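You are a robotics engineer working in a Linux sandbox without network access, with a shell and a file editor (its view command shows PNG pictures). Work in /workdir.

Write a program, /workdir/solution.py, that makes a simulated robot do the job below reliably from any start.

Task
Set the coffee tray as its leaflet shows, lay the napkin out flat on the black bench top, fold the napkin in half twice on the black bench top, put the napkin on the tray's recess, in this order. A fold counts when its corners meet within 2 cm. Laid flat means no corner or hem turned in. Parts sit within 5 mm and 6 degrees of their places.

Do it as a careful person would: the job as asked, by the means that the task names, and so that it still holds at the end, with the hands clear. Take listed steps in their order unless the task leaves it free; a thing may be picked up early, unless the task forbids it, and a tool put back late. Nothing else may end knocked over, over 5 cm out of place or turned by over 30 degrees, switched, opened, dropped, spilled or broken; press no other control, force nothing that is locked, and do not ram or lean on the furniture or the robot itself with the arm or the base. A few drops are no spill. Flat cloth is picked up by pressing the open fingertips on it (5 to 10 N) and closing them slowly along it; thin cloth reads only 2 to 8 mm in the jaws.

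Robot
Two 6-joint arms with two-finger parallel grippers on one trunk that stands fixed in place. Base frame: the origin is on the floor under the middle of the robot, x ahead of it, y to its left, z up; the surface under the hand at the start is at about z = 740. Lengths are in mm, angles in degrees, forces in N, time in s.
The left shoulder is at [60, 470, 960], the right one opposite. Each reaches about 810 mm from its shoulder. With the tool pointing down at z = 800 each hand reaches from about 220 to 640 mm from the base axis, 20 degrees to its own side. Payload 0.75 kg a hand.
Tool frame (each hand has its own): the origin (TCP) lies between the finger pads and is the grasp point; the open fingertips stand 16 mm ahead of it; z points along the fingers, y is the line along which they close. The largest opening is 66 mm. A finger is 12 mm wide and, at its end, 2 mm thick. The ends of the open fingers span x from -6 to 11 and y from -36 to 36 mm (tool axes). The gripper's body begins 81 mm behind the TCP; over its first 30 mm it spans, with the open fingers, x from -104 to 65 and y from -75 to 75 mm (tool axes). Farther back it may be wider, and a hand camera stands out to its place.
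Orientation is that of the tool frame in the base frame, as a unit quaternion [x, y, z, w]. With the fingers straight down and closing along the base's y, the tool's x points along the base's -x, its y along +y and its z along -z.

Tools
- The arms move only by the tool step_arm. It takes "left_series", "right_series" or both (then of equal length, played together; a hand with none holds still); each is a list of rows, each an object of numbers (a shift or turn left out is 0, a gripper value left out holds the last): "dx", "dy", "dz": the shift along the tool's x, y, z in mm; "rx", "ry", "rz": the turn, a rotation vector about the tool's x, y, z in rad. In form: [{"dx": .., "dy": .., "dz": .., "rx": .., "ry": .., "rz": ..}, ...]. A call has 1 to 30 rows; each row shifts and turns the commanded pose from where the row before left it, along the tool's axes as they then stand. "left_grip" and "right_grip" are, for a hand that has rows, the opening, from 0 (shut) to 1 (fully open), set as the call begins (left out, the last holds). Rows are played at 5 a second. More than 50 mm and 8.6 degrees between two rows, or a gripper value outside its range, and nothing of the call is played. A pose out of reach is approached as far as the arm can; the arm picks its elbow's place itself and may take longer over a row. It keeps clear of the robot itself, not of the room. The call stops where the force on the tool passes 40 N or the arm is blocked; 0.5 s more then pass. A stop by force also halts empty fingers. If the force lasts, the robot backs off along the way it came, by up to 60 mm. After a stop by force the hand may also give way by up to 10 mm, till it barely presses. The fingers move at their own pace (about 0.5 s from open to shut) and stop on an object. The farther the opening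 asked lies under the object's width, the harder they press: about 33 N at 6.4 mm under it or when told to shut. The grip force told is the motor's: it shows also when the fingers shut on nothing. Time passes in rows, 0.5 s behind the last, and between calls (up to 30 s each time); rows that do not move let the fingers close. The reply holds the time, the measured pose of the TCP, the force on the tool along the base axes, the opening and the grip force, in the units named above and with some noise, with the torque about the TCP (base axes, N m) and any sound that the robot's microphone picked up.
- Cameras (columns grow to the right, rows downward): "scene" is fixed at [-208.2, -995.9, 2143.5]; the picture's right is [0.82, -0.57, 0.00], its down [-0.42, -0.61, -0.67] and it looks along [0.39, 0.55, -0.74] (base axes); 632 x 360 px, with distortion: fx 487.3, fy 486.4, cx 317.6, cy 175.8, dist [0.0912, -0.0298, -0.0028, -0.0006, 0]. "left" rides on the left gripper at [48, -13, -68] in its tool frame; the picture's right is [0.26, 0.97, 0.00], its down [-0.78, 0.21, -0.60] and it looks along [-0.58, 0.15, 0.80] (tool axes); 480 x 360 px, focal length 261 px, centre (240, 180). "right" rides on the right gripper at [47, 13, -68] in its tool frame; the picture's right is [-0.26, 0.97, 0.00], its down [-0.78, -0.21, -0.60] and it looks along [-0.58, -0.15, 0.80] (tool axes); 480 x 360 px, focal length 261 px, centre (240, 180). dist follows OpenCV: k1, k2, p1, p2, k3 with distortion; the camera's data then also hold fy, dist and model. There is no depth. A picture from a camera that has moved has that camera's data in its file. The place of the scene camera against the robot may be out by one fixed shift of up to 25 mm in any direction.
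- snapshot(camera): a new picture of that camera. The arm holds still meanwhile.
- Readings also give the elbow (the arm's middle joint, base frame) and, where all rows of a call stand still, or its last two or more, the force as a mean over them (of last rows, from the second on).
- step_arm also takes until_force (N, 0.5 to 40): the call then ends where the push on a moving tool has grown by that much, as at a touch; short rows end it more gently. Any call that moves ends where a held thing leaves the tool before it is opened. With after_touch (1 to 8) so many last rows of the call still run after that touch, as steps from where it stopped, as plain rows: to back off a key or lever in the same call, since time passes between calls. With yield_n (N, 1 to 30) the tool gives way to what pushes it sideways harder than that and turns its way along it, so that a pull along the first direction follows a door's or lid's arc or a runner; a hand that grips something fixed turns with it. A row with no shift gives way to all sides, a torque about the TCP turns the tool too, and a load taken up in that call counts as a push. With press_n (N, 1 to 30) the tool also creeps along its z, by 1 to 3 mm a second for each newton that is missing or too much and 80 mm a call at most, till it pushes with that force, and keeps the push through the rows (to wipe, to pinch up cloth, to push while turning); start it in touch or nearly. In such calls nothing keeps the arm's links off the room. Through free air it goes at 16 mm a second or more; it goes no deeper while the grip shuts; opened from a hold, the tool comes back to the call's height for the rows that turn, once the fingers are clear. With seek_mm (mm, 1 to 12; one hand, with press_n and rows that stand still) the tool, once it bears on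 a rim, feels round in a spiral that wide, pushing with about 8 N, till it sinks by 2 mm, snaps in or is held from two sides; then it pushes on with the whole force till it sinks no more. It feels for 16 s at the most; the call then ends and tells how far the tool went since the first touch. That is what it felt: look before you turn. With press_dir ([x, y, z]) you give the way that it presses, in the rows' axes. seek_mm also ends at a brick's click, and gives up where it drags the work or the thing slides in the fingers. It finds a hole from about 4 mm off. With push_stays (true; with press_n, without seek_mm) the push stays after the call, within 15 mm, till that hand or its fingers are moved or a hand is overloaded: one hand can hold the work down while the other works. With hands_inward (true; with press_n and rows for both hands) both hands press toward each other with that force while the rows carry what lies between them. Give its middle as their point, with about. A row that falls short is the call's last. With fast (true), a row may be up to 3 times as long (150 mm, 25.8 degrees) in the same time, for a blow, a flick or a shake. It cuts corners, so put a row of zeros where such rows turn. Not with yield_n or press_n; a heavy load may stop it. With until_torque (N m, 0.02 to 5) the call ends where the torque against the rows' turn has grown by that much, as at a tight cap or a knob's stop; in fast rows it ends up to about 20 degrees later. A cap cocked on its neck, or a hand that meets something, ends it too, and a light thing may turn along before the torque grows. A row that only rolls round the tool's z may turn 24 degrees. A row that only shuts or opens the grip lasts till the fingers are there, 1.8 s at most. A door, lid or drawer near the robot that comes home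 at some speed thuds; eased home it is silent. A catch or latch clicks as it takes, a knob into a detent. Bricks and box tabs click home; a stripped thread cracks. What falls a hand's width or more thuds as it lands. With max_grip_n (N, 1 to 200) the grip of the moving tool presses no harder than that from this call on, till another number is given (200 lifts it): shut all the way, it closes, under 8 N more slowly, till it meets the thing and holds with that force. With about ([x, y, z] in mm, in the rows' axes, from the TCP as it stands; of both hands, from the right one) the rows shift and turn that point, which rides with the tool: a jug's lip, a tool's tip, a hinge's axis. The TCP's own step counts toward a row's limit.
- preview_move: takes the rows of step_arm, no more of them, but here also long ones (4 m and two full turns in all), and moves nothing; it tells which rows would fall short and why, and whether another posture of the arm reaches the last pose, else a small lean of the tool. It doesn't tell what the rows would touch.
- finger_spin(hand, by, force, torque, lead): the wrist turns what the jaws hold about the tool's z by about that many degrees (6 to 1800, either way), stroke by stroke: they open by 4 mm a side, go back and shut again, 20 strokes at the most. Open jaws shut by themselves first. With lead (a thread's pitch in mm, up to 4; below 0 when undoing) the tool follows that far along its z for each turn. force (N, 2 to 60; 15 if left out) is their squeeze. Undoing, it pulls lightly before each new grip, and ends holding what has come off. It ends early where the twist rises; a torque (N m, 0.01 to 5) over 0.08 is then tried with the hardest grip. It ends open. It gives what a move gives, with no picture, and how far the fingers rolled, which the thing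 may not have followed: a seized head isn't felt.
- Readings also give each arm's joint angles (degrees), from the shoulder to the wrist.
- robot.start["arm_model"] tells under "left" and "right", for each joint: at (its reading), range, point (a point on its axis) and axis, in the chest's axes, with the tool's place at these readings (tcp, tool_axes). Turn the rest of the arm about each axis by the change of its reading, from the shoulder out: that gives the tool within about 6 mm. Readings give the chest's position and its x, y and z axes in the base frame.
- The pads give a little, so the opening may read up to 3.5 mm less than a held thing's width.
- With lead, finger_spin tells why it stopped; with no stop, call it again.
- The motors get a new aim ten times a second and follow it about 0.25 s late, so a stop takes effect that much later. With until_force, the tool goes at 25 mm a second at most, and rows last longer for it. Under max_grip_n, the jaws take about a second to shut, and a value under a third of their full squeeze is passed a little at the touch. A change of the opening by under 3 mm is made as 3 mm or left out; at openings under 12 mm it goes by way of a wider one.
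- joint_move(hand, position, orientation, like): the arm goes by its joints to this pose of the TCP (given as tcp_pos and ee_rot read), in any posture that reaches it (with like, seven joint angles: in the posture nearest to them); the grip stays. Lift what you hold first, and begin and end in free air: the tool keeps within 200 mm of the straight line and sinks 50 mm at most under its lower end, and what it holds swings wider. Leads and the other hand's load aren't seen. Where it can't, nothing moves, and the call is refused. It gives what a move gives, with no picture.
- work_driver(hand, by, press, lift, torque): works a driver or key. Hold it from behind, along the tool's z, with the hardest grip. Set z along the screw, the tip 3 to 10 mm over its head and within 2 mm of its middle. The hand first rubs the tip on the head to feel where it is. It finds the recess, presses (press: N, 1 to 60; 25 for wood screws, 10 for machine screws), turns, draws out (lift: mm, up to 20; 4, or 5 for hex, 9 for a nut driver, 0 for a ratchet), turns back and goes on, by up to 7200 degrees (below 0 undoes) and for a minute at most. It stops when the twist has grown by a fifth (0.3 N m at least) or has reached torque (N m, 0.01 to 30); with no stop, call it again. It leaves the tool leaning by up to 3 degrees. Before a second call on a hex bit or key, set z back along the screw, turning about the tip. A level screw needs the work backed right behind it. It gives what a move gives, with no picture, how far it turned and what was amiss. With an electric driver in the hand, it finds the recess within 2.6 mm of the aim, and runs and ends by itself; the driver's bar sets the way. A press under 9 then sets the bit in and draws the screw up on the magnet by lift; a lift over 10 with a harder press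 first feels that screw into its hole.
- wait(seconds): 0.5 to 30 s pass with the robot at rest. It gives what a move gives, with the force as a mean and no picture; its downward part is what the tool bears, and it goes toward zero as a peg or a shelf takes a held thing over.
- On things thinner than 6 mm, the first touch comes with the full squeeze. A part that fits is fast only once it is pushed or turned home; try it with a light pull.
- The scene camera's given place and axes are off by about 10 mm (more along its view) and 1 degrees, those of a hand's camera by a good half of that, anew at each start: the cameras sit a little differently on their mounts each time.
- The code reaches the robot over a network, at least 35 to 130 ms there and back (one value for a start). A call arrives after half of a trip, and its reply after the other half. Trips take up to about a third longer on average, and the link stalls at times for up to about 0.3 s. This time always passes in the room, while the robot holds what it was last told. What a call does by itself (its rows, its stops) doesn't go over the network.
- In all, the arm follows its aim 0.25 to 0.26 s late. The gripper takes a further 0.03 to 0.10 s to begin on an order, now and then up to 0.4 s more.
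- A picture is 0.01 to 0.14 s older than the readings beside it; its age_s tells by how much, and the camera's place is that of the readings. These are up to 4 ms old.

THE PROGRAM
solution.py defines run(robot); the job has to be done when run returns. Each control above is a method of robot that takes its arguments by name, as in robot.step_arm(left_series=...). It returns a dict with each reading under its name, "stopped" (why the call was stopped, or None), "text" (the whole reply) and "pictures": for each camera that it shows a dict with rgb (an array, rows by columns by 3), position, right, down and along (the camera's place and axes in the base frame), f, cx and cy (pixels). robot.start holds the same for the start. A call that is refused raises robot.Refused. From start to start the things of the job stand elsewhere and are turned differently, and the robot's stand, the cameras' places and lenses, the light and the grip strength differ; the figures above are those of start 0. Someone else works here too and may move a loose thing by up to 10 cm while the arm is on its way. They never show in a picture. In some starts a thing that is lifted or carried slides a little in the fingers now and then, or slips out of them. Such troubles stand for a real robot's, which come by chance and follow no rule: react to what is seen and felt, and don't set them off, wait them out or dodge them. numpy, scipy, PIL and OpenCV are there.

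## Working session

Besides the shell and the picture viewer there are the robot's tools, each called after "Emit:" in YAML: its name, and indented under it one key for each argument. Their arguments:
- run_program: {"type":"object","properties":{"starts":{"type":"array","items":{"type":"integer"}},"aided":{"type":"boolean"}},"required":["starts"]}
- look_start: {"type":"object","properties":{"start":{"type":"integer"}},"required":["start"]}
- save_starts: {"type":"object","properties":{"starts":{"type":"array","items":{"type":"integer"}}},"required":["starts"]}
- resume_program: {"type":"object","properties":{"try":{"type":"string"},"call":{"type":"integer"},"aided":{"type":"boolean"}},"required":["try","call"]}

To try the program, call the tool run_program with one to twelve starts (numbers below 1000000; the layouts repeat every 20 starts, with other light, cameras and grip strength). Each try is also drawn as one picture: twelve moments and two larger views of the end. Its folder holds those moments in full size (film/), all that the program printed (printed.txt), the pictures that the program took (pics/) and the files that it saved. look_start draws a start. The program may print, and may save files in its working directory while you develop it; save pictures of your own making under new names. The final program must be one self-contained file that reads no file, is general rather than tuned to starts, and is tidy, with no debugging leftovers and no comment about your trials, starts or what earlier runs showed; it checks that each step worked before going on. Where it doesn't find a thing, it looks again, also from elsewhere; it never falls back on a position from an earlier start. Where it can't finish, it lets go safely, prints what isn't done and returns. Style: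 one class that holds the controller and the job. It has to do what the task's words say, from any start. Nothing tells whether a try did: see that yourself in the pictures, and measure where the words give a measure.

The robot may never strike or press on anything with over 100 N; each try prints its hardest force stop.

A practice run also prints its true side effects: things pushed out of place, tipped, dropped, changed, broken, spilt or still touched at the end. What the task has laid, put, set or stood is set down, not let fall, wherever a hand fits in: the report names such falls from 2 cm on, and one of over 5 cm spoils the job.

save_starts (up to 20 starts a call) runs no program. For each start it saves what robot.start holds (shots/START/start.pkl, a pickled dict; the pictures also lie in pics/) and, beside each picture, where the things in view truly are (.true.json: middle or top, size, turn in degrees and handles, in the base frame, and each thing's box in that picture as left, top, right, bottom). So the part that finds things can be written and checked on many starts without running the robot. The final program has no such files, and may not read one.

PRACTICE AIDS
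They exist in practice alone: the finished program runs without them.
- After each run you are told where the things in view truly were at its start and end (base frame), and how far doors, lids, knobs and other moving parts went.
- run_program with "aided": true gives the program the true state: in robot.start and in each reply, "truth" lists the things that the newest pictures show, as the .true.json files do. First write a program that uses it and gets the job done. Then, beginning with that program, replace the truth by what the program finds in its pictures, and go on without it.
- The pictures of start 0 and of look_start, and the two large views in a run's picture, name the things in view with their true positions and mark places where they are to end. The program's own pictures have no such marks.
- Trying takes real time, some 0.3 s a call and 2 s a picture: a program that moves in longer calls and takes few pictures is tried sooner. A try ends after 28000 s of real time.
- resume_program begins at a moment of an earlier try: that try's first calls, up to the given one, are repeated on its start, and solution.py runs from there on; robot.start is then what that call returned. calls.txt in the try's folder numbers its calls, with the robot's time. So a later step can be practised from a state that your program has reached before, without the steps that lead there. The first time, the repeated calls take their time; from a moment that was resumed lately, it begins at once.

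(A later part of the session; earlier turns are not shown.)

View /tmp/m.png

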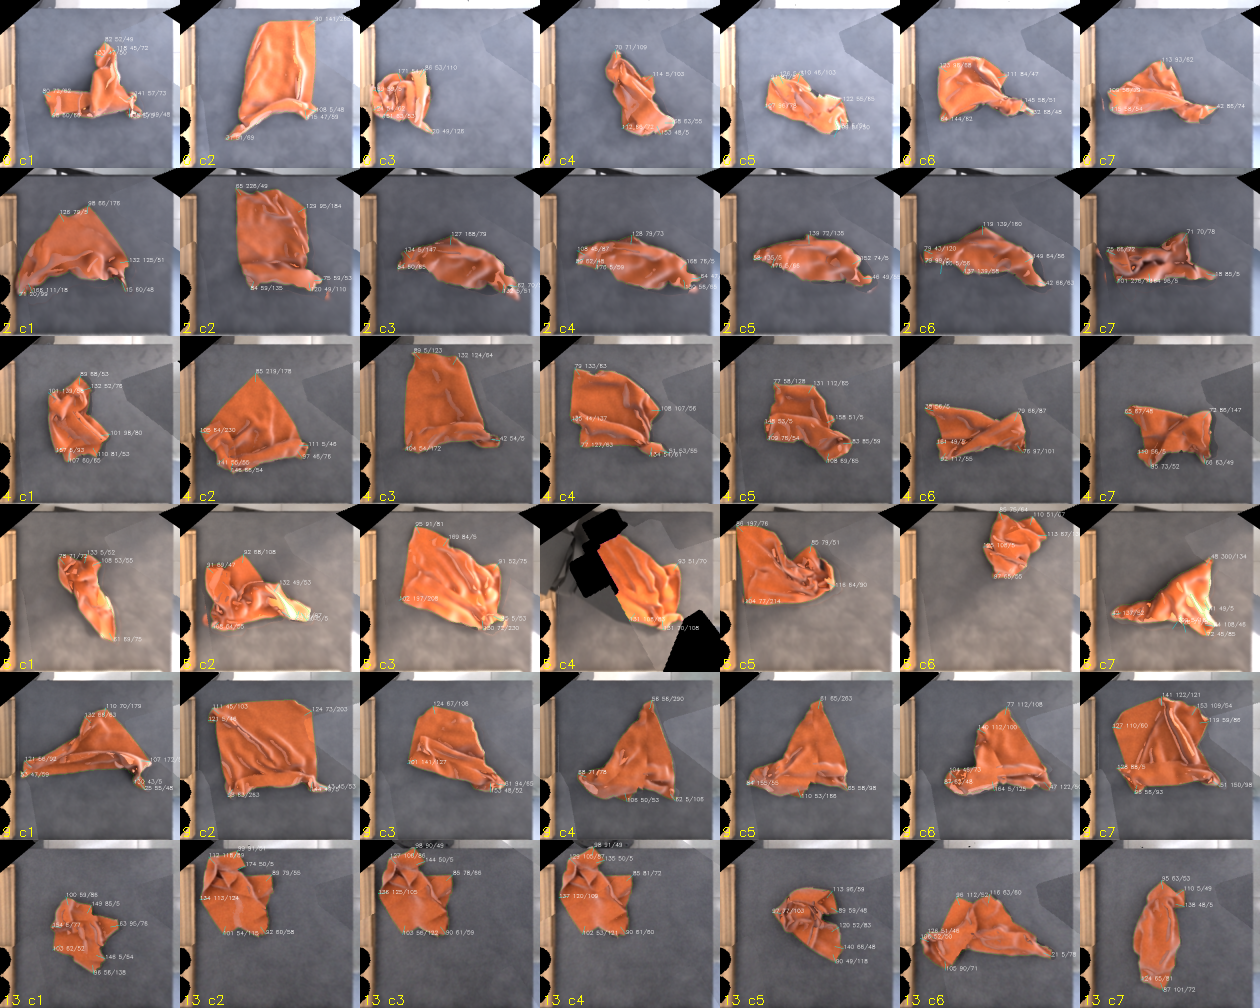

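```bash
cd /workdir; ls; ls src dev exp; wc -l src/*.py
```

```text
__pycache__
dev
exp
pics
runs
shots
solution.py
src
start0
dev:
65_spread_old.py
__pycache__
build.py
cal1.py
cal2.py
calt.py
corn.py
cy.py
dry.py
ed.py
ev.py
fing1.py
fing2.py
fric.py
fric2.py
job.py
jt.py
last.sh
lay.py
lg.sh
lib.py
mont.py
partlib.py
partt.py
plan20.py
plot.py
replay.py
show.sh
st.py
stiff.py
survt.py
sv.py
tray1.py
tray2.py

exp:
cloth1.py
cloth2.py
cloth3.py
cloth4.py
cloth5.py
cloth6.py
cloth7.py
common.py
d1.py
flat0.py
flat1.py
flat2.py
flat3.py
hang.py
k1.py
p1.py
p2.py
p3.py
p4.py
r1.py
r2.py
r3.py
r4.py
r5.py
r6.py
r7.py
r8.py
s1.py
s2.py
shape.py

src:
00_head.py
05_helpers.py
10_arm.py
20_camera.py
30_tray.py
40_room.py
42_parts_see.py
45_parts_move.py
50_napkin.py
60_cloth.py
65_spread.py
80_dev.py
    79 src/00_head.py
    89 src/05_helpers.py
   240 src/10_arm.py
   113 src/20_camera.py
   236 src/30_tray.py
    73 src/40_room.py
   189 src/42_parts_see.py
   291 src/45_parts_move.py
    74 src/50_napkin.py
   122 src/60_cloth.py
   203 src/65_spread.py
    40 src/80_dev.py
  1749 total
```

```bash
cd /workdir; cat src/00_head.py src/05_helpers.py src/10_arm.py src/20_camera.py
```

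```text
"""Sets the coffee tray, then spreads the napkin, folds it twice and lays it in the tray's recess.

Lengths are in mm and angles in degrees.  Poses are (position, rotation matrix) in the base frame.
The tray doubles as a calibration target: every picture of it refines a model of each arm's errors.
"""
import itertools
from types import SimpleNamespace as Record

import cv2
import numpy as np
from scipy import ndimage
from scipy.spatial.transform import Rotation

UP = np.array([0.0, 0.0, 1.0])
SIDE = {"left": -1, "right": 1}
OTHER = {"left": "right", "right": "left"}

# Arm: link lengths, joint limits kept a little inside the true ones, and the joints' softness.
UPPER_ARM, ELBOW_OFFSET, FOREARM, HAND = 300.0, 60.0, 300.0, 200.0
JOINT_LOW = np.array([-100.0, -60.0, 27.0, -150.0, 12.0, -168.0])
JOINT_HIGH = np.array([100.0, 70.5, 160.0, 150.0, 120.0, 168.0])
COMPLIANCE = np.array([1.0, 0.19, 0.21, 3.0, 1.2, 3.0])  # degrees per N m
STAND_X = 256.0  # how near a low gripper's body may come to the robot's stand
FREE_FORCE = 2.0  # the upward force that friction makes a hand read on its way down

# Gripper, in the tool frame; a finger's y counts outward from half the opening.
OPENING = 66.0
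GRIP = 20.0  # squeeze on the parts, N
TIP = np.array([2.5, 0.0, 16.5])
FINGER_SECTIONS = ((17.0, -2.0, 8.0, 0.0, 2.5), (-36.0, -24.0, 27.0, 4.0, 26.0), (-70.0, -22.0, 22.0, 4.0, 27.0))
BODY_BOXES = (((-23, -76, -99), (21, 76, -75)), ((15, -26, -96), (68, 26, -66)), ((-118, -23, -138), (-20, 23, -95)),
              ((-40, -32, -230), (32, 32, -95)))

# Spread of the arm errors: joint offsets, base shift, base lean, camera shift, camera turn.
ERROR_SPREAD = np.array([0.7, 0.7, 1.0, 2.5, 2.0, 2.0, 5, 5, 3, 0.35, 0.35, 5, 5, 5, 0.8, 0.8, 0.8])
ERRORS = {"left": np.arange(17), "right": np.arange(17, 34)}
TRAY_POSE = np.arange(34, 37)

# Tray, in its own frame: u points from the recess to the seats, v to the left.
BENCH_Z, RECESS_Z, PLATE_Z, RIM_Z = 740.0, 748.0, 755.0, 758.0
TRAY_HALF = np.array([172.0, 115.0])
PLATE_U, RECESS_U = 26.0, -69.0
SEATS = {"glass": (132.5, 72.8, 21.1), "dish": (132.5, 0.0, 25.6), "pumpkin": (132.5, -72.8, 23.1),
         "pot": (61.7, 72.8, 25.4), "jug": (61.7, 0.0, 19.6), "saucer": (61.7, -72.8, 27.4)}

# The parts in the leaflet's order.
#   rim: height, then the radii of the edges seen there; bulge: half height of a rounded body; skirt: a disc's thickness
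#   hue: log(R/G), log(G/B) and log brightness against the bench; patch: the radii between which that colour shows
#   grip: width, fingertips' height and pad depth of the hold; lug: reach and radius of a handle or spout
#   on: the part that carries it; foot: the height of its foot when set; yaw and period: its turn when set
PARTS = {name: Record(**{"bulge": 0.0, "skirt": 0.0, "lug": None, "on": None, "foot": RECESS_Z, "yaw": None, "period": 360.0, **spec})
         for name, spec in dict(
    glass=dict(radius=23.0, height=72.0, rim=(72.0, 21.3, 23.1), hue=(0.0, 0.0, 0.1), patch=(0, 20), grip=(45, 51, 9)),
    dish=dict(radius=24.5, height=12.0, rim=(11.5, 22.0, 24.8), hue=(0.23, 0.8, 0.4), patch=(0, 22), grip=(49, 5.5, 3)),
    candle=dict(radius=19.0, height=22.0, rim=(22.0, 19.1), hue=(0.02, 0.08, 1.1), patch=(0, 18), grip=(38, 11, 5),
                on="dish", foot=752.0),
    pumpkin=dict(radius=25.5, height=46.0, rim=(19.0, 25.0), hue=(0.55, 0.85, 0.45), patch=(6, 22), grip=(49, 13, 6),
                 bulge=21.0, yaw=0.0, period=36.0),
    pot=dict(radius=25.0, height=38.0, rim=(38.0, 22.0, 24.8), hue=(0.42, 0.1, 0.2), patch=(22.5, 25), grip=(49, 19, 9)),
    lid=dict(radius=26.0, height=26.0, rim=(12.0, 26.0), hue=(0.15, 0.24, 0.65), patch=(0, 24), grip=(17, 16, 4),
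             skirt=4.0, on="pot", foot=779.0),
    jug=dict(radius=20.5, height=52.0, rim=(52.0, 15.0, 18.3), hue=(0.02, 0.08, 1.0), patch=(15, 18), grip=(36.5, 36, 12),
             lug=(18.0, 6.0), yaw=90.0),
    saucer=dict(radius=29.0, height=16.0, rim=(16.0, 29.1), hue=(0.02, 0.08, 1.0), patch=(0, 28), grip=(57, 9, 4)),
    cup=dict(radius=26.5, height=50.0, rim=(50.0, 23.8, 26.7), hue=(-0.22, 0.14, 0.2), patch=(24, 26.5), grip=(53, 31, 9),
             lug=(35.0, 9.0), yaw=-90.0, on="saucer", foot=753.0),
).items()}

HEADINGS, TILTS = np.arange(-180.0, 180.0, 6.0), np.arange(-42.0, 52.0, 3.0)  # the holds that are tried

# The bench in the frame of the tray as first seen: where parts may stand and where the napkin has room (each as near
# right and far left corner), the wall, the two leaning leaflets (foot, end, side) and the next table's things.
PARTS_AREA = np.array([[-215.0, -312.0], [350.0, 115.0]])
BENCH_FREE = np.array([[-205.0, 117.0], [222.0, 500.0]])
WALL_U = 378.0
LEAFLETS = ((218.0, 90.0, 1), (170.0, -308.0, -1))
CLUTTER_V, CLUTTER_Z = -335.0, 772.0

NAPKIN = 296.0  # side

def turn(axis, degrees):
    """Rotation matrix about the x, y or z axis."""
    c, s = np.cos(np.radians(degrees)), np.sin(np.radians(degrees))
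    if axis == "x":
        return np.array([[1, 0, 0], [0, c, -s], [0, s, c]])
    if axis == "y":
        return np.array([[c, 0, s], [0, 1, 0], [-s, 0, c]])
    return np.array([[c, -s, 0], [s, c, 0], [0, 0, 1]])


def spin(vector):
    """Rotation matrix of a rotation vector in degrees."""
    return cv2.Rodrigues(np.radians(np.asarray(vector, float)))[0]


def spin_vector(matrix):
    return np.degrees(Rotation.from_matrix(matrix).as_rotvec())


def tool_axes(heading, tilt=0.0):
    """Tool orientation whose camera looks toward `heading`; a positive tilt leans the fingers that way."""
    return turn("z", heading) @ turn("y", 180.0 - tilt)


def wrap(degrees, period=360.0):
    return (degrees + period / 2) % period - period / 2


def bearing(vector):
    return np.degrees(np.arctan2(vector[1], vector[0]))


def direction(degrees):
    """Level unit vector (or vectors) at the given bearing."""
    a = np.radians(degrees)
    return np.stack([np.cos(a), np.sin(a), np.zeros_like(a)], -1)


def length(vectors):
    return np.linalg.norm(vectors, axis=-1)


def unit(vectors):
    return vectors / np.maximum(length(vectors), 1e-9)[..., None]


def at_height(point, z):
    return np.array([point[0], point[1], z], float)


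def at_height_all(points, z):
    return points * [1, 1, 0] + z * UP


def box_corners(low, high):
    return np.array(np.meshgrid(*zip(low, high), indexing="ij"), float).reshape(3, -1).T


def sample(image, pixels, outside=0.0):
    """Bilinear samples of an image at an array of (column, row) positions."""
    flat = np.clip(pixels, -1e4, 1e4).reshape(-1, pixels.shape[-2], 2).astype(np.float32)
    values = cv2.remap(image, flat, None, cv2.INTER_LINEAR, borderValue=(outside,) * 4)
    return values.reshape(pixels.shape[:-1] + image.shape[2:])


class CoffeeTrayJob:
    """Controller of the two arms, and the job that it does."""

    class Trouble(Exception):
        """A step that cannot be finished."""

    def __init__(self, robot):
        self.robot = robot
        self.reading, self.gap, self.command, self.mount = {}, {}, {}, {}
        self.note(robot.start)
        for hand in SIDE:
            position, axes = self.command[hand] = self.reading[hand]
            eye, eye_axes = self.given_pose(robot.start["pictures"][hand])
            self.mount[hand] = axes.T @ (eye - position), axes.T @ eye_axes
        self.estimate = np.zeros(37)
        self.sightings = []
        self.trace = [] #DEV
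        self.covariance = np.eye(34) #DEV
        self.parts, self.heading, self.skins = {}, {}, {}
        self.done = []
        self.friction = {hand: np.zeros((2, 6)) for hand in SIDE}
        self.adrift = set()

    # ---------------------------------------------------------------- kinematics

    @staticmethod
    def shoulder(hand):
        return np.array([60.0, -470.0 * SIDE[hand], 960.0])

    def forward(self, hand, q):
        """Tool pose of the ideal arm."""
        side = SIDE[hand]
        axes = turn("z", side * q[0]) @ turn("y", q[1])
        position = self.shoulder(hand) + axes @ [ELBOW_OFFSET, 0.0, UPPER_ARM]
        axes = axes @ turn("y", q[2])
        position = position + FOREARM * axes[:, 2]
        axes = axes @ turn("z", side * q[3]) @ turn("y", q[4]) @ turn("z", side * q[5])
        return position + HAND * axes[:, 2], axes

    def inverse(self, hand, position, axes):
        """Joint angles of the ideal arm, elbow up; a pose out of reach gives the stretched arm."""
        side, upper = SIDE[hand], np.hypot(ELBOW_OFFSET, UPPER_ARM)
        wrist = position - HAND * axes[:, 2] - self.shoulder(hand)
        bend = np.arccos(np.clip((wrist @ wrist - upper ** 2 - FOREARM ** 2) / (2 * upper * FOREARM), -1, 1))
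        crook = np.arctan2(ELBOW_OFFSET, UPPER_ARM)
        lean = np.arctan2(np.hypot(*wrist[:2]), wrist[2])
        lean -= np.arctan2(FOREARM * np.sin(bend), upper + FOREARM * np.cos(bend))
        swing = np.arctan2(wrist[1], wrist[0])
        m = (turn("z", np.degrees(swing)) @ turn("y", np.degrees(lean + bend))).T @ axes
        return np.degrees([side * swing, lean - crook, bend + crook, side * np.arctan2(m[1, 2], m[0, 2]),
                           np.arccos(np.clip(m[2, 2], -1, 1)), side * np.arctan2(m[2, 1], -m[2, 0])])

    def true_pose(self, hand, q, errors=None):
        """Where the tool really is when the joints read q."""
        errors = self.estimate[ERRORS[hand]] if errors is None else errors
        position, axes = self.forward(hand, q + errors[:6])
        lean, base = spin([errors[9], errors[10], 0.0]), self.shoulder(hand)
        return base + errors[6:9] + lean @ (position - base), lean @ axes

    def joints_for(self, hand, position, axes):
        """The joint readings at which the tool really has this pose."""
        errors = self.estimate[ERRORS[hand]]
        lean, base = spin([errors[9], errors[10], 0.0]), self.shoulder(hand)
        return self.inverse(hand, base + lean.T @ (position - base - errors[6:9]), lean.T @ axes) - errors[:6]

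    def reaches(self, hand, position, axes, margin=0.0):
        """Whether the joints allow this pose, with the gripper clear of the robot's stand."""
        q = self.joints_for(hand, position, axes)
        x, _, z = self.forward(hand, q)[0] - 100 * axes[:, 2]
        clear = z > 1000 or x > STAND_X - 0.45 * max(z - 857, 0)
        return bool(clear and np.all(q > JOINT_LOW + margin) and np.all(q < JOINT_HIGH - margin))

    def joints(self, hand):
        return self.inverse(hand, *self.reading[hand])

    def pose(self, hand):
        return self.true_pose(hand, self.joints(hand))

    def camera_on_tool(self, hand, errors=None):
        errors = self.estimate[ERRORS[hand]] if errors is None else errors
        return self.mount[hand][0] + errors[11:14], spin(errors[14:17]) @ self.mount[hand][1]

    # ---------------------------------------------------------------- motion

    def note(self, reply):
        for hand in SIDE:
            axes = Rotation.from_quat(reply[hand + "_ee_rot"]).as_matrix()
            self.reading[hand] = np.array(reply[hand + "_tcp_pos"], float), axes
            self.gap[hand] = reply[hand + "_finger_gap"]
        self.reply = reply

    def dead_band(self, hand, q):
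        """Middle and half width of the range in which a joint's command may lie off its angle at rest."""
        upper, fore, tool = np.sin(np.radians([q[1] + 11.3, q[1] + q[2], q[1] + q[2] + q[4]]))
        weight = 6.2 * upper + 3.6 * fore + 0.65 * tool + 0.12  # rough torque at the shoulder, N m
        low, high = self.friction[hand]
        half = np.array([0.1, 0.45 + 0.05 * weight, 0.3, 0.15, 0.2, 0.2])
        return (np.array([0.0, -0.1 - 0.15 * weight, -0.25, 0.0, 0.0, 0.0]) + (high + low) / 2,
                np.maximum(half + (high - low) / 2, 0.4 * half))

    def play(self, aims, gap=None, step=48.0, **options):
        """Sends each hand in `aims` through its commanded joint angles; tells whether no stop came."""
        rows, poses = {hand: [] for hand in aims}, {hand: [self.command[hand]] for hand in aims}
        for postures in zip(*aims.values()):
            moves = []
            for hand, q in zip(aims, postures):
                (position, axes), (goal, goal_axes) = poses[hand][-1], self.forward(hand, q)
                moves.append((goal - position, spin_vector(axes.T @ goal_axes)))
            count = int(max(max(1, np.ceil(length(a) / step), np.ceil(length(b) / 8.4)) for a, b in moves))
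            for hand, (shift, rotation) in zip(aims, moves):
                for _ in range(count):
                    position, axes = poses[hand][-1]
                    values = np.r_[axes.T @ shift, np.radians(rotation)] / count
                    rows[hand].append(dict(zip(("dx", "dy", "dz", "rx", "ry", "rz"), values.tolist())))
                    poses[hand].append((position + shift / count, axes @ spin(rotation / count)))
        if gap is not None:
            options.update({hand + "_grip": float(np.clip(gap / OPENING, 0, 1)) for hand in aims})
        for first in range(0, max(map(len, rows.values())), 30):
            series = {hand + "_series": rows[hand][first:first + 30] for hand in aims}
            self.note(self.robot.step_arm(**series, **options))
            if self.reply["stopped"] or any("out of reach" in key for key in self.reply):
                self.command.update({hand: self.reading[hand] for hand in aims})
                self.adrift.update(aims)
                self.log("STOPPED", self.reply["stopped"], [v for k, v in self.reply.items() if "out of reach" in k]) #DEV
                return False
            self.command.update({hand: poses[hand][:first + 31][-1] for hand in aims})
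        return True

    def give(self, hand, q, force):
        """Angles by which the soft joints must be led for the fingertips to exert this force."""
        poses = [self.forward(hand, q + 0.01 * e) for e in np.vstack([np.zeros(6), np.eye(6)])]
        tips = np.array([position + axes @ TIP for position, axes in poses])
        return COMPLIANCE * ((tips[1:] - tips[0]) @ force) / np.radians(0.01) / 1000

    def follow(self, paths, rest=0, **options):
        """Moves each hand through the joint angles of its path, leading each joint by its friction.

        `rest` more rows let the arm come to a stand, and the friction is learnt from where it does.
        """
        aims, ways = {hand: [] for hand in paths}, {}
        for hand, path in paths.items():
            if hand in self.adrift and self.tip(hand)[2] > RIM_Z + 60:
                self.synchronise(hand)
            first = before = self.joints(hand)
            middle, half = self.dead_band(hand, before)
            drag = np.clip((self.inverse(hand, *self.command[hand]) - before - middle) / half, -1, 1)
            for q in path + path[-1:] * rest:
                middle, half = self.dead_band(hand, q)
                drag = np.clip(drag + (q - before) / 0.12, -1, 1)
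                aims[hand].append(q + middle + half * drag)
                before = q
            ways[hand] = np.where((before - first) * drag > 1.0, np.trunc(drag), 0)
        if not self.play(aims, **options):
            return False
        for hand, way in ways.items():
            if rest and hand not in self.adrift and self.tip(hand)[2] > BENCH_Z + 10:
                short = np.clip(paths[hand][-1] - self.joints(hand), -0.6, 0.6)
                self.friction[hand] += 0.3 * short * np.array([way < 0, way > 0])
        return True

    def bear_down(self, hand, force, floor, tries=5):
        """Leads the fingertips down until they press with this force; `floor` is where they should touch."""
        felt = self.reply[hand + "_ft_force"][2] - FREE_FORCE
        for _ in range(tries):
            q, (position, axes) = self.joints(hand), self.pose(hand)
            air = np.clip(self.tip(hand)[2] - floor, 0, 8) if felt < 2.5 else 0.0
            lead = self.joints_for(hand, position - air * UP, axes) - q + self.give(hand, q, (felt - force) * UP)
            aim = self.inverse(hand, *self.command[hand]) + lead
            if not self.play({hand: [aim, aim, aim]}):
                return False
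            felt = self.reply.get(hand + "_mean force", self.reply[hand + "_ft_force"])[2] - FREE_FORCE
            if felt > force - 1.5:
                return True
        return False

    def straight(self, hand, start, goal, step):
        """Joint angles along the straight line between two tool poses."""
        rotation = spin_vector(start[1].T @ goal[1])
        count = int(max(1, np.ceil(length(goal[0] - start[0]) / step), np.ceil(length(rotation) / 7.0)))
        return [self.joints_for(hand, start[0] + (goal[0] - start[0]) * t, start[1] @ spin(rotation * t))
                for t in np.arange(1, count + 1) / count]

    def sweep(self, hand, start, goal, step=38.0):
        """Joint angles evenly spaced between two postures."""
        ways = [self.forward(hand, start + (goal - start) * t) for t in np.linspace(0, 1, 5)]
        travel = sum(length(b[0] - a[0]) for a, b in zip(ways, ways[1:]))
        turning = sum(length(spin_vector(a[1].T @ b[1])) for a, b in zip(ways, ways[1:]))
        count = int(max(1, np.ceil(travel / step), np.ceil(turning / 7.2)))
        return [start + (goal - start) * t for t in np.arange(1, count + 1) / count]

    def line_to(self, hand, position, axes=None, step=25.0, **options):
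        start = self.pose(hand)
        goal = np.asarray(position, float), start[1] if axes is None else axes
        return self.follow({hand: self.straight(hand, start, goal, step)}, **options)

    def swing_to(self, hand, position, axes, **options):
        """Takes an empty hand to a pose by its joints, arching over what stands in the way."""
        start, goal = self.joints(hand), self.joints_for(hand, np.asarray(position, float), axes)
        path = self.sweep(hand, start, goal)
        share = np.arange(1, len(path) + 1) / len(path)

        def room(q):
            pose = self.true_pose(hand, q)
            return min(self.clearance(*pose, OPENING), self.room_beside(hand, *pose))

        least = min(25.0, room(start) - 2, room(goal) - 2)
        for arch in range(0, 31, 5):
            raised = list(path - np.outer(np.sqrt(4 * share * (1 - share)), [0, arch, 0, 0, 0, 0]))
            if all(room(q) > least for q in raised):
                break
        if arch: self.log("arch", hand, arch, round(least)) #DEV
        return self.follow({hand: raised}, **options)

    def set_gap(self, hand, gap, **options):
        return self.play({hand: [self.inverse(hand, *self.command[hand])]}, gap=gap, **options)

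    def synchronise(self, hand):
        """Makes the commanded pose known, by commanding it outright where the arm stands."""
        q = self.joints(hand)
        position, axes = self.forward(hand, q + self.dead_band(hand, q)[0])
        try:
            self.note(self.robot.joint_move(hand=hand, position=position.tolist(), like=np.insert(q, 2, 0).tolist(),
                                            orientation=Rotation.from_matrix(axes).as_quat().tolist()))
            self.command[hand] = self.reading[hand] if self.reply["stopped"] else (position, axes)
            self.adrift.discard(hand)
        except self.robot.Refused:
            pass

    def settle(self, hand, position, axes, point=np.zeros(3), within=(0.8, 1.5, 1.0), tries=6):
        """Works a point of the tool onto its place against the joints' friction.

        `within` holds the level distance, the height and the angle that may remain.
        """
        scale, boldness, step = np.repeat(within, (2, 1, 3)), np.full(6, 0.7), np.zeros(6)

        def miss(q):
            now, now_axes = self.true_pose(hand, q)
            return np.r_[now + now_axes @ point - position - axes @ point, spin_vector(now_axes @ axes.T)] / scale

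        for attempt in range(tries + 1):
            q = self.joints(hand)
            left = miss(q)
            self.trace.append(left * scale) #DEV
            if max(length(left[:2]), abs(left[2]), length(left[3:])) < 1:
                return True
            slopes = np.array([miss(q + 0.01 * e) - left for e in np.eye(6)]).T / 0.01
            before, step = step, -np.linalg.solve(slopes.T @ slopes + np.diag([1, 8, 3, 1, 1, 1]), slopes.T @ left)
            boldness[step * before < -0.01] *= 0.6
            aim = self.inverse(hand, *self.command[hand])
            middle, half = self.dead_band(hand, q)
            slack = np.maximum(half - np.sign(step) * (aim - q - middle), 0) * (np.abs(step) > 0.25 * half)
            if attempt == tries or not self.play({hand: [aim + step + boldness * np.sign(step) * slack] * 4}):
                return False

    def park(self, hand):
        position = np.array([270.0, -440.0 * SIDE[hand], 1020.0])
        if length(self.pose(hand)[0] - position) > 40:
            self.swing_to(hand, position, tool_axes(0))

    def use(self, hand):
        """Gives one hand the whole bench."""
        self.park(OTHER[hand])

    # ---------------------------------------------------------------- pictures

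    @staticmethod
    def given_pose(picture):
        axes = np.stack([picture["right"], picture["down"], picture["along"]], 1)
        return np.array(picture["position"], float), Rotation.from_matrix(axes).as_matrix()

    def make_view(self, camera, picture):
        eye, axes = self.given_pose(picture)
        rgb = cv2.GaussianBlur(np.asarray(picture["rgb"], np.float32), (0, 0), 0.7)
        view = Record(camera=camera, rgb=rgb, eye=eye, axes=axes, dist=picture.get("dist"),
                      focal=np.array([picture["f"], picture.get("fy", picture["f"])]),
                      centre=np.array([picture["cx"], picture["cy"]]) - 0.5,
                      free=np.ones(rgb.shape[:2], np.float32))
        if camera in SIDE:
            tool = axes @ self.mount[camera][1].T
            view.q, view.gap = self.inverse(camera, eye - tool @ self.mount[camera][0], tool), self.gap[camera]
            self.place_view(view)
        return view

    def snap(self, camera):
        return self.make_view(camera, self.robot.snapshot(camera=camera)["pictures"][camera])

    def camera_pose(self, hand, q, errors):
        position, axes = self.true_pose(hand, q, errors)
        eye, eye_axes = self.camera_on_tool(hand, errors)
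        return position + axes @ eye, axes @ eye_axes

    def place_view(self, view):
        """Brings a hand camera's pose, and the mask of what its fingers leave free, up to the calibration."""
        view.tool = self.true_pose(view.camera, view.q)
        view.eye, view.axes = self.camera_pose(view.camera, view.q, self.estimate[ERRORS[view.camera]])
        view.free = np.ones(view.rgb.shape[:2], np.float32)
        for piece in self.finger_pieces(view.gap):
            self.blank(view, view.free, view.tool[0] + piece @ view.tool[1].T)

    @staticmethod
    def project(view, points, pose=None):
        """Pixels of points; those behind the camera land far outside the picture."""
        eye, axes = pose or (view.eye, view.axes)
        local = (points - eye) @ axes
        xy = local[..., :2] / np.maximum(local[..., 2:], 1e-3)
        if view.dist is not None:
            k1, k2, p1, p2, k3 = view.dist
            x, y = xy[..., 0], xy[..., 1]
            r2 = np.minimum(x * x + y * y, 1.0)
            radial = 1 + r2 * (k1 + r2 * (k2 + r2 * k3))
            xy = np.stack([x * radial + 2 * p1 * x * y + p2 * (r2 + 2 * x * x),
                           y * radial + 2 * p2 * x * y + p1 * (r2 + 2 * y * y)], -1)
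        return xy * view.focal + view.centre

    def blank(self, view, mask, points, grow=3):
        """Clears the convex outline of these points in a mask."""
        points = points[(points - view.eye) @ view.axes[:, 2] > 4]
        if len(points) > 2:
            hull = cv2.convexHull(np.clip(self.project(view, points), -5000, 5000).round().astype(np.int32))
            cv2.fillConvexPoly(mask, hull, 0)
            if grow:
                cv2.polylines(mask, [hull], True, 0, 2 * grow)

    def from_above(self, view, image, grid, outside=0.0):
        """An image resampled at a grid of points in the room."""
        return sample(image, self.project(view, grid), outside)

    @staticmethod
    def level_grid(low, high, z, pitch):
        """Points of a level rectangle; the first index runs along x, the second along y."""
        x, y = np.meshgrid(np.arange(low[0], high[0], pitch), np.arange(low[1], high[1], pitch), indexing="ij")
        return np.stack([x, y, np.full(x.shape, z)], -1)

    def across(self, view, points, tangents, outward, pose):
        """Pixels of points on an edge, and the edge's outward normals in the picture."""
        pixels = self.project(view, points, pose)
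        along = unit(self.project(view, points + 0.1 * tangents, pose) - pixels)
        normals = along[:, ::-1] * [-1, 1]
        side = np.sum((self.project(view, points + 0.1 * outward, pose) - pixels) * normals, 1)
        return pixels, normals * np.where(side < 0, -1, 1)[:, None]

    @staticmethod
    def profiles(image, free, pixels, normals, reach):
        """Slopes of an image per pixel along lines across an edge, the offsets, and where they are seen."""
        offsets = np.arange(-np.ceil(reach) - 1, np.ceil(reach) + 1.1, 0.5)
        lines = pixels[:, None] + offsets[:, None] * normals[:, None]
        return np.gradient(sample(image, lines), 0.5, axis=1), offsets, sample(free, lines) > 0.99

    @staticmethod
    def peaks(response, offsets, seen, least):
        """Offset of the strongest response on each line, and whether it is a clear one."""
        response = np.where(ndimage.minimum_filter1d(seen, 3, axis=1, mode="constant"), response, -np.inf)
        best = np.clip(response.argmax(1), 1, len(offsets) - 2)
        a, b, c = (np.maximum(response[np.arange(len(best)), best + k], -1e3) for k in (-1, 0, 1))
        found = (b > least) & (a > -1e3) & (c > -1e3) & seen[:, len(offsets) // 2]
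        return offsets[best] + 0.5 * np.clip(0.5 * (a - c) / np.minimum(a - 2 * b + c, -1e-6), -0.5, 0.5), found

    def aim(self, hand, target, distance, axes):
        """Tool position at which the hand's camera looks at a target from this distance."""
        eye, eye_axes = self.camera_on_tool(hand)
        return target - axes @ (eye + distance * eye_axes[:, 2])

    def look_down(self, hand, target, distance, heading=None):
        """Takes a picture of a place from as steeply above it as the arm allows, with a heading near the given one."""
        outward = bearing(target - self.shoulder(hand))
        aside = 0.0 if heading is None else wrap(heading - outward)
        for share, tilt in itertools.product((1.0, 0.7, 0.4, 0.0), range(-24, 45, 4)):
            axes = tool_axes(outward + share * aside, tilt)
            position = self.aim(hand, target, distance, axes)
            position[2] = max(position[2], BENCH_Z + 125)
            if self.reaches(hand, position, axes, 5) and min(self.clearance(position, axes, OPENING),
                                                             self.room_beside(hand, position, axes)) > 25:
                self.swing_to(hand, position, axes, gap=OPENING, rest=3)
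                self.heading[hand] = outward + share * aside
                return self.snap(hand)
        return self.look_down(hand, target + 0.1 * at_height([400.0, 0.0] - target[:2], 0), distance + 15, heading)
```

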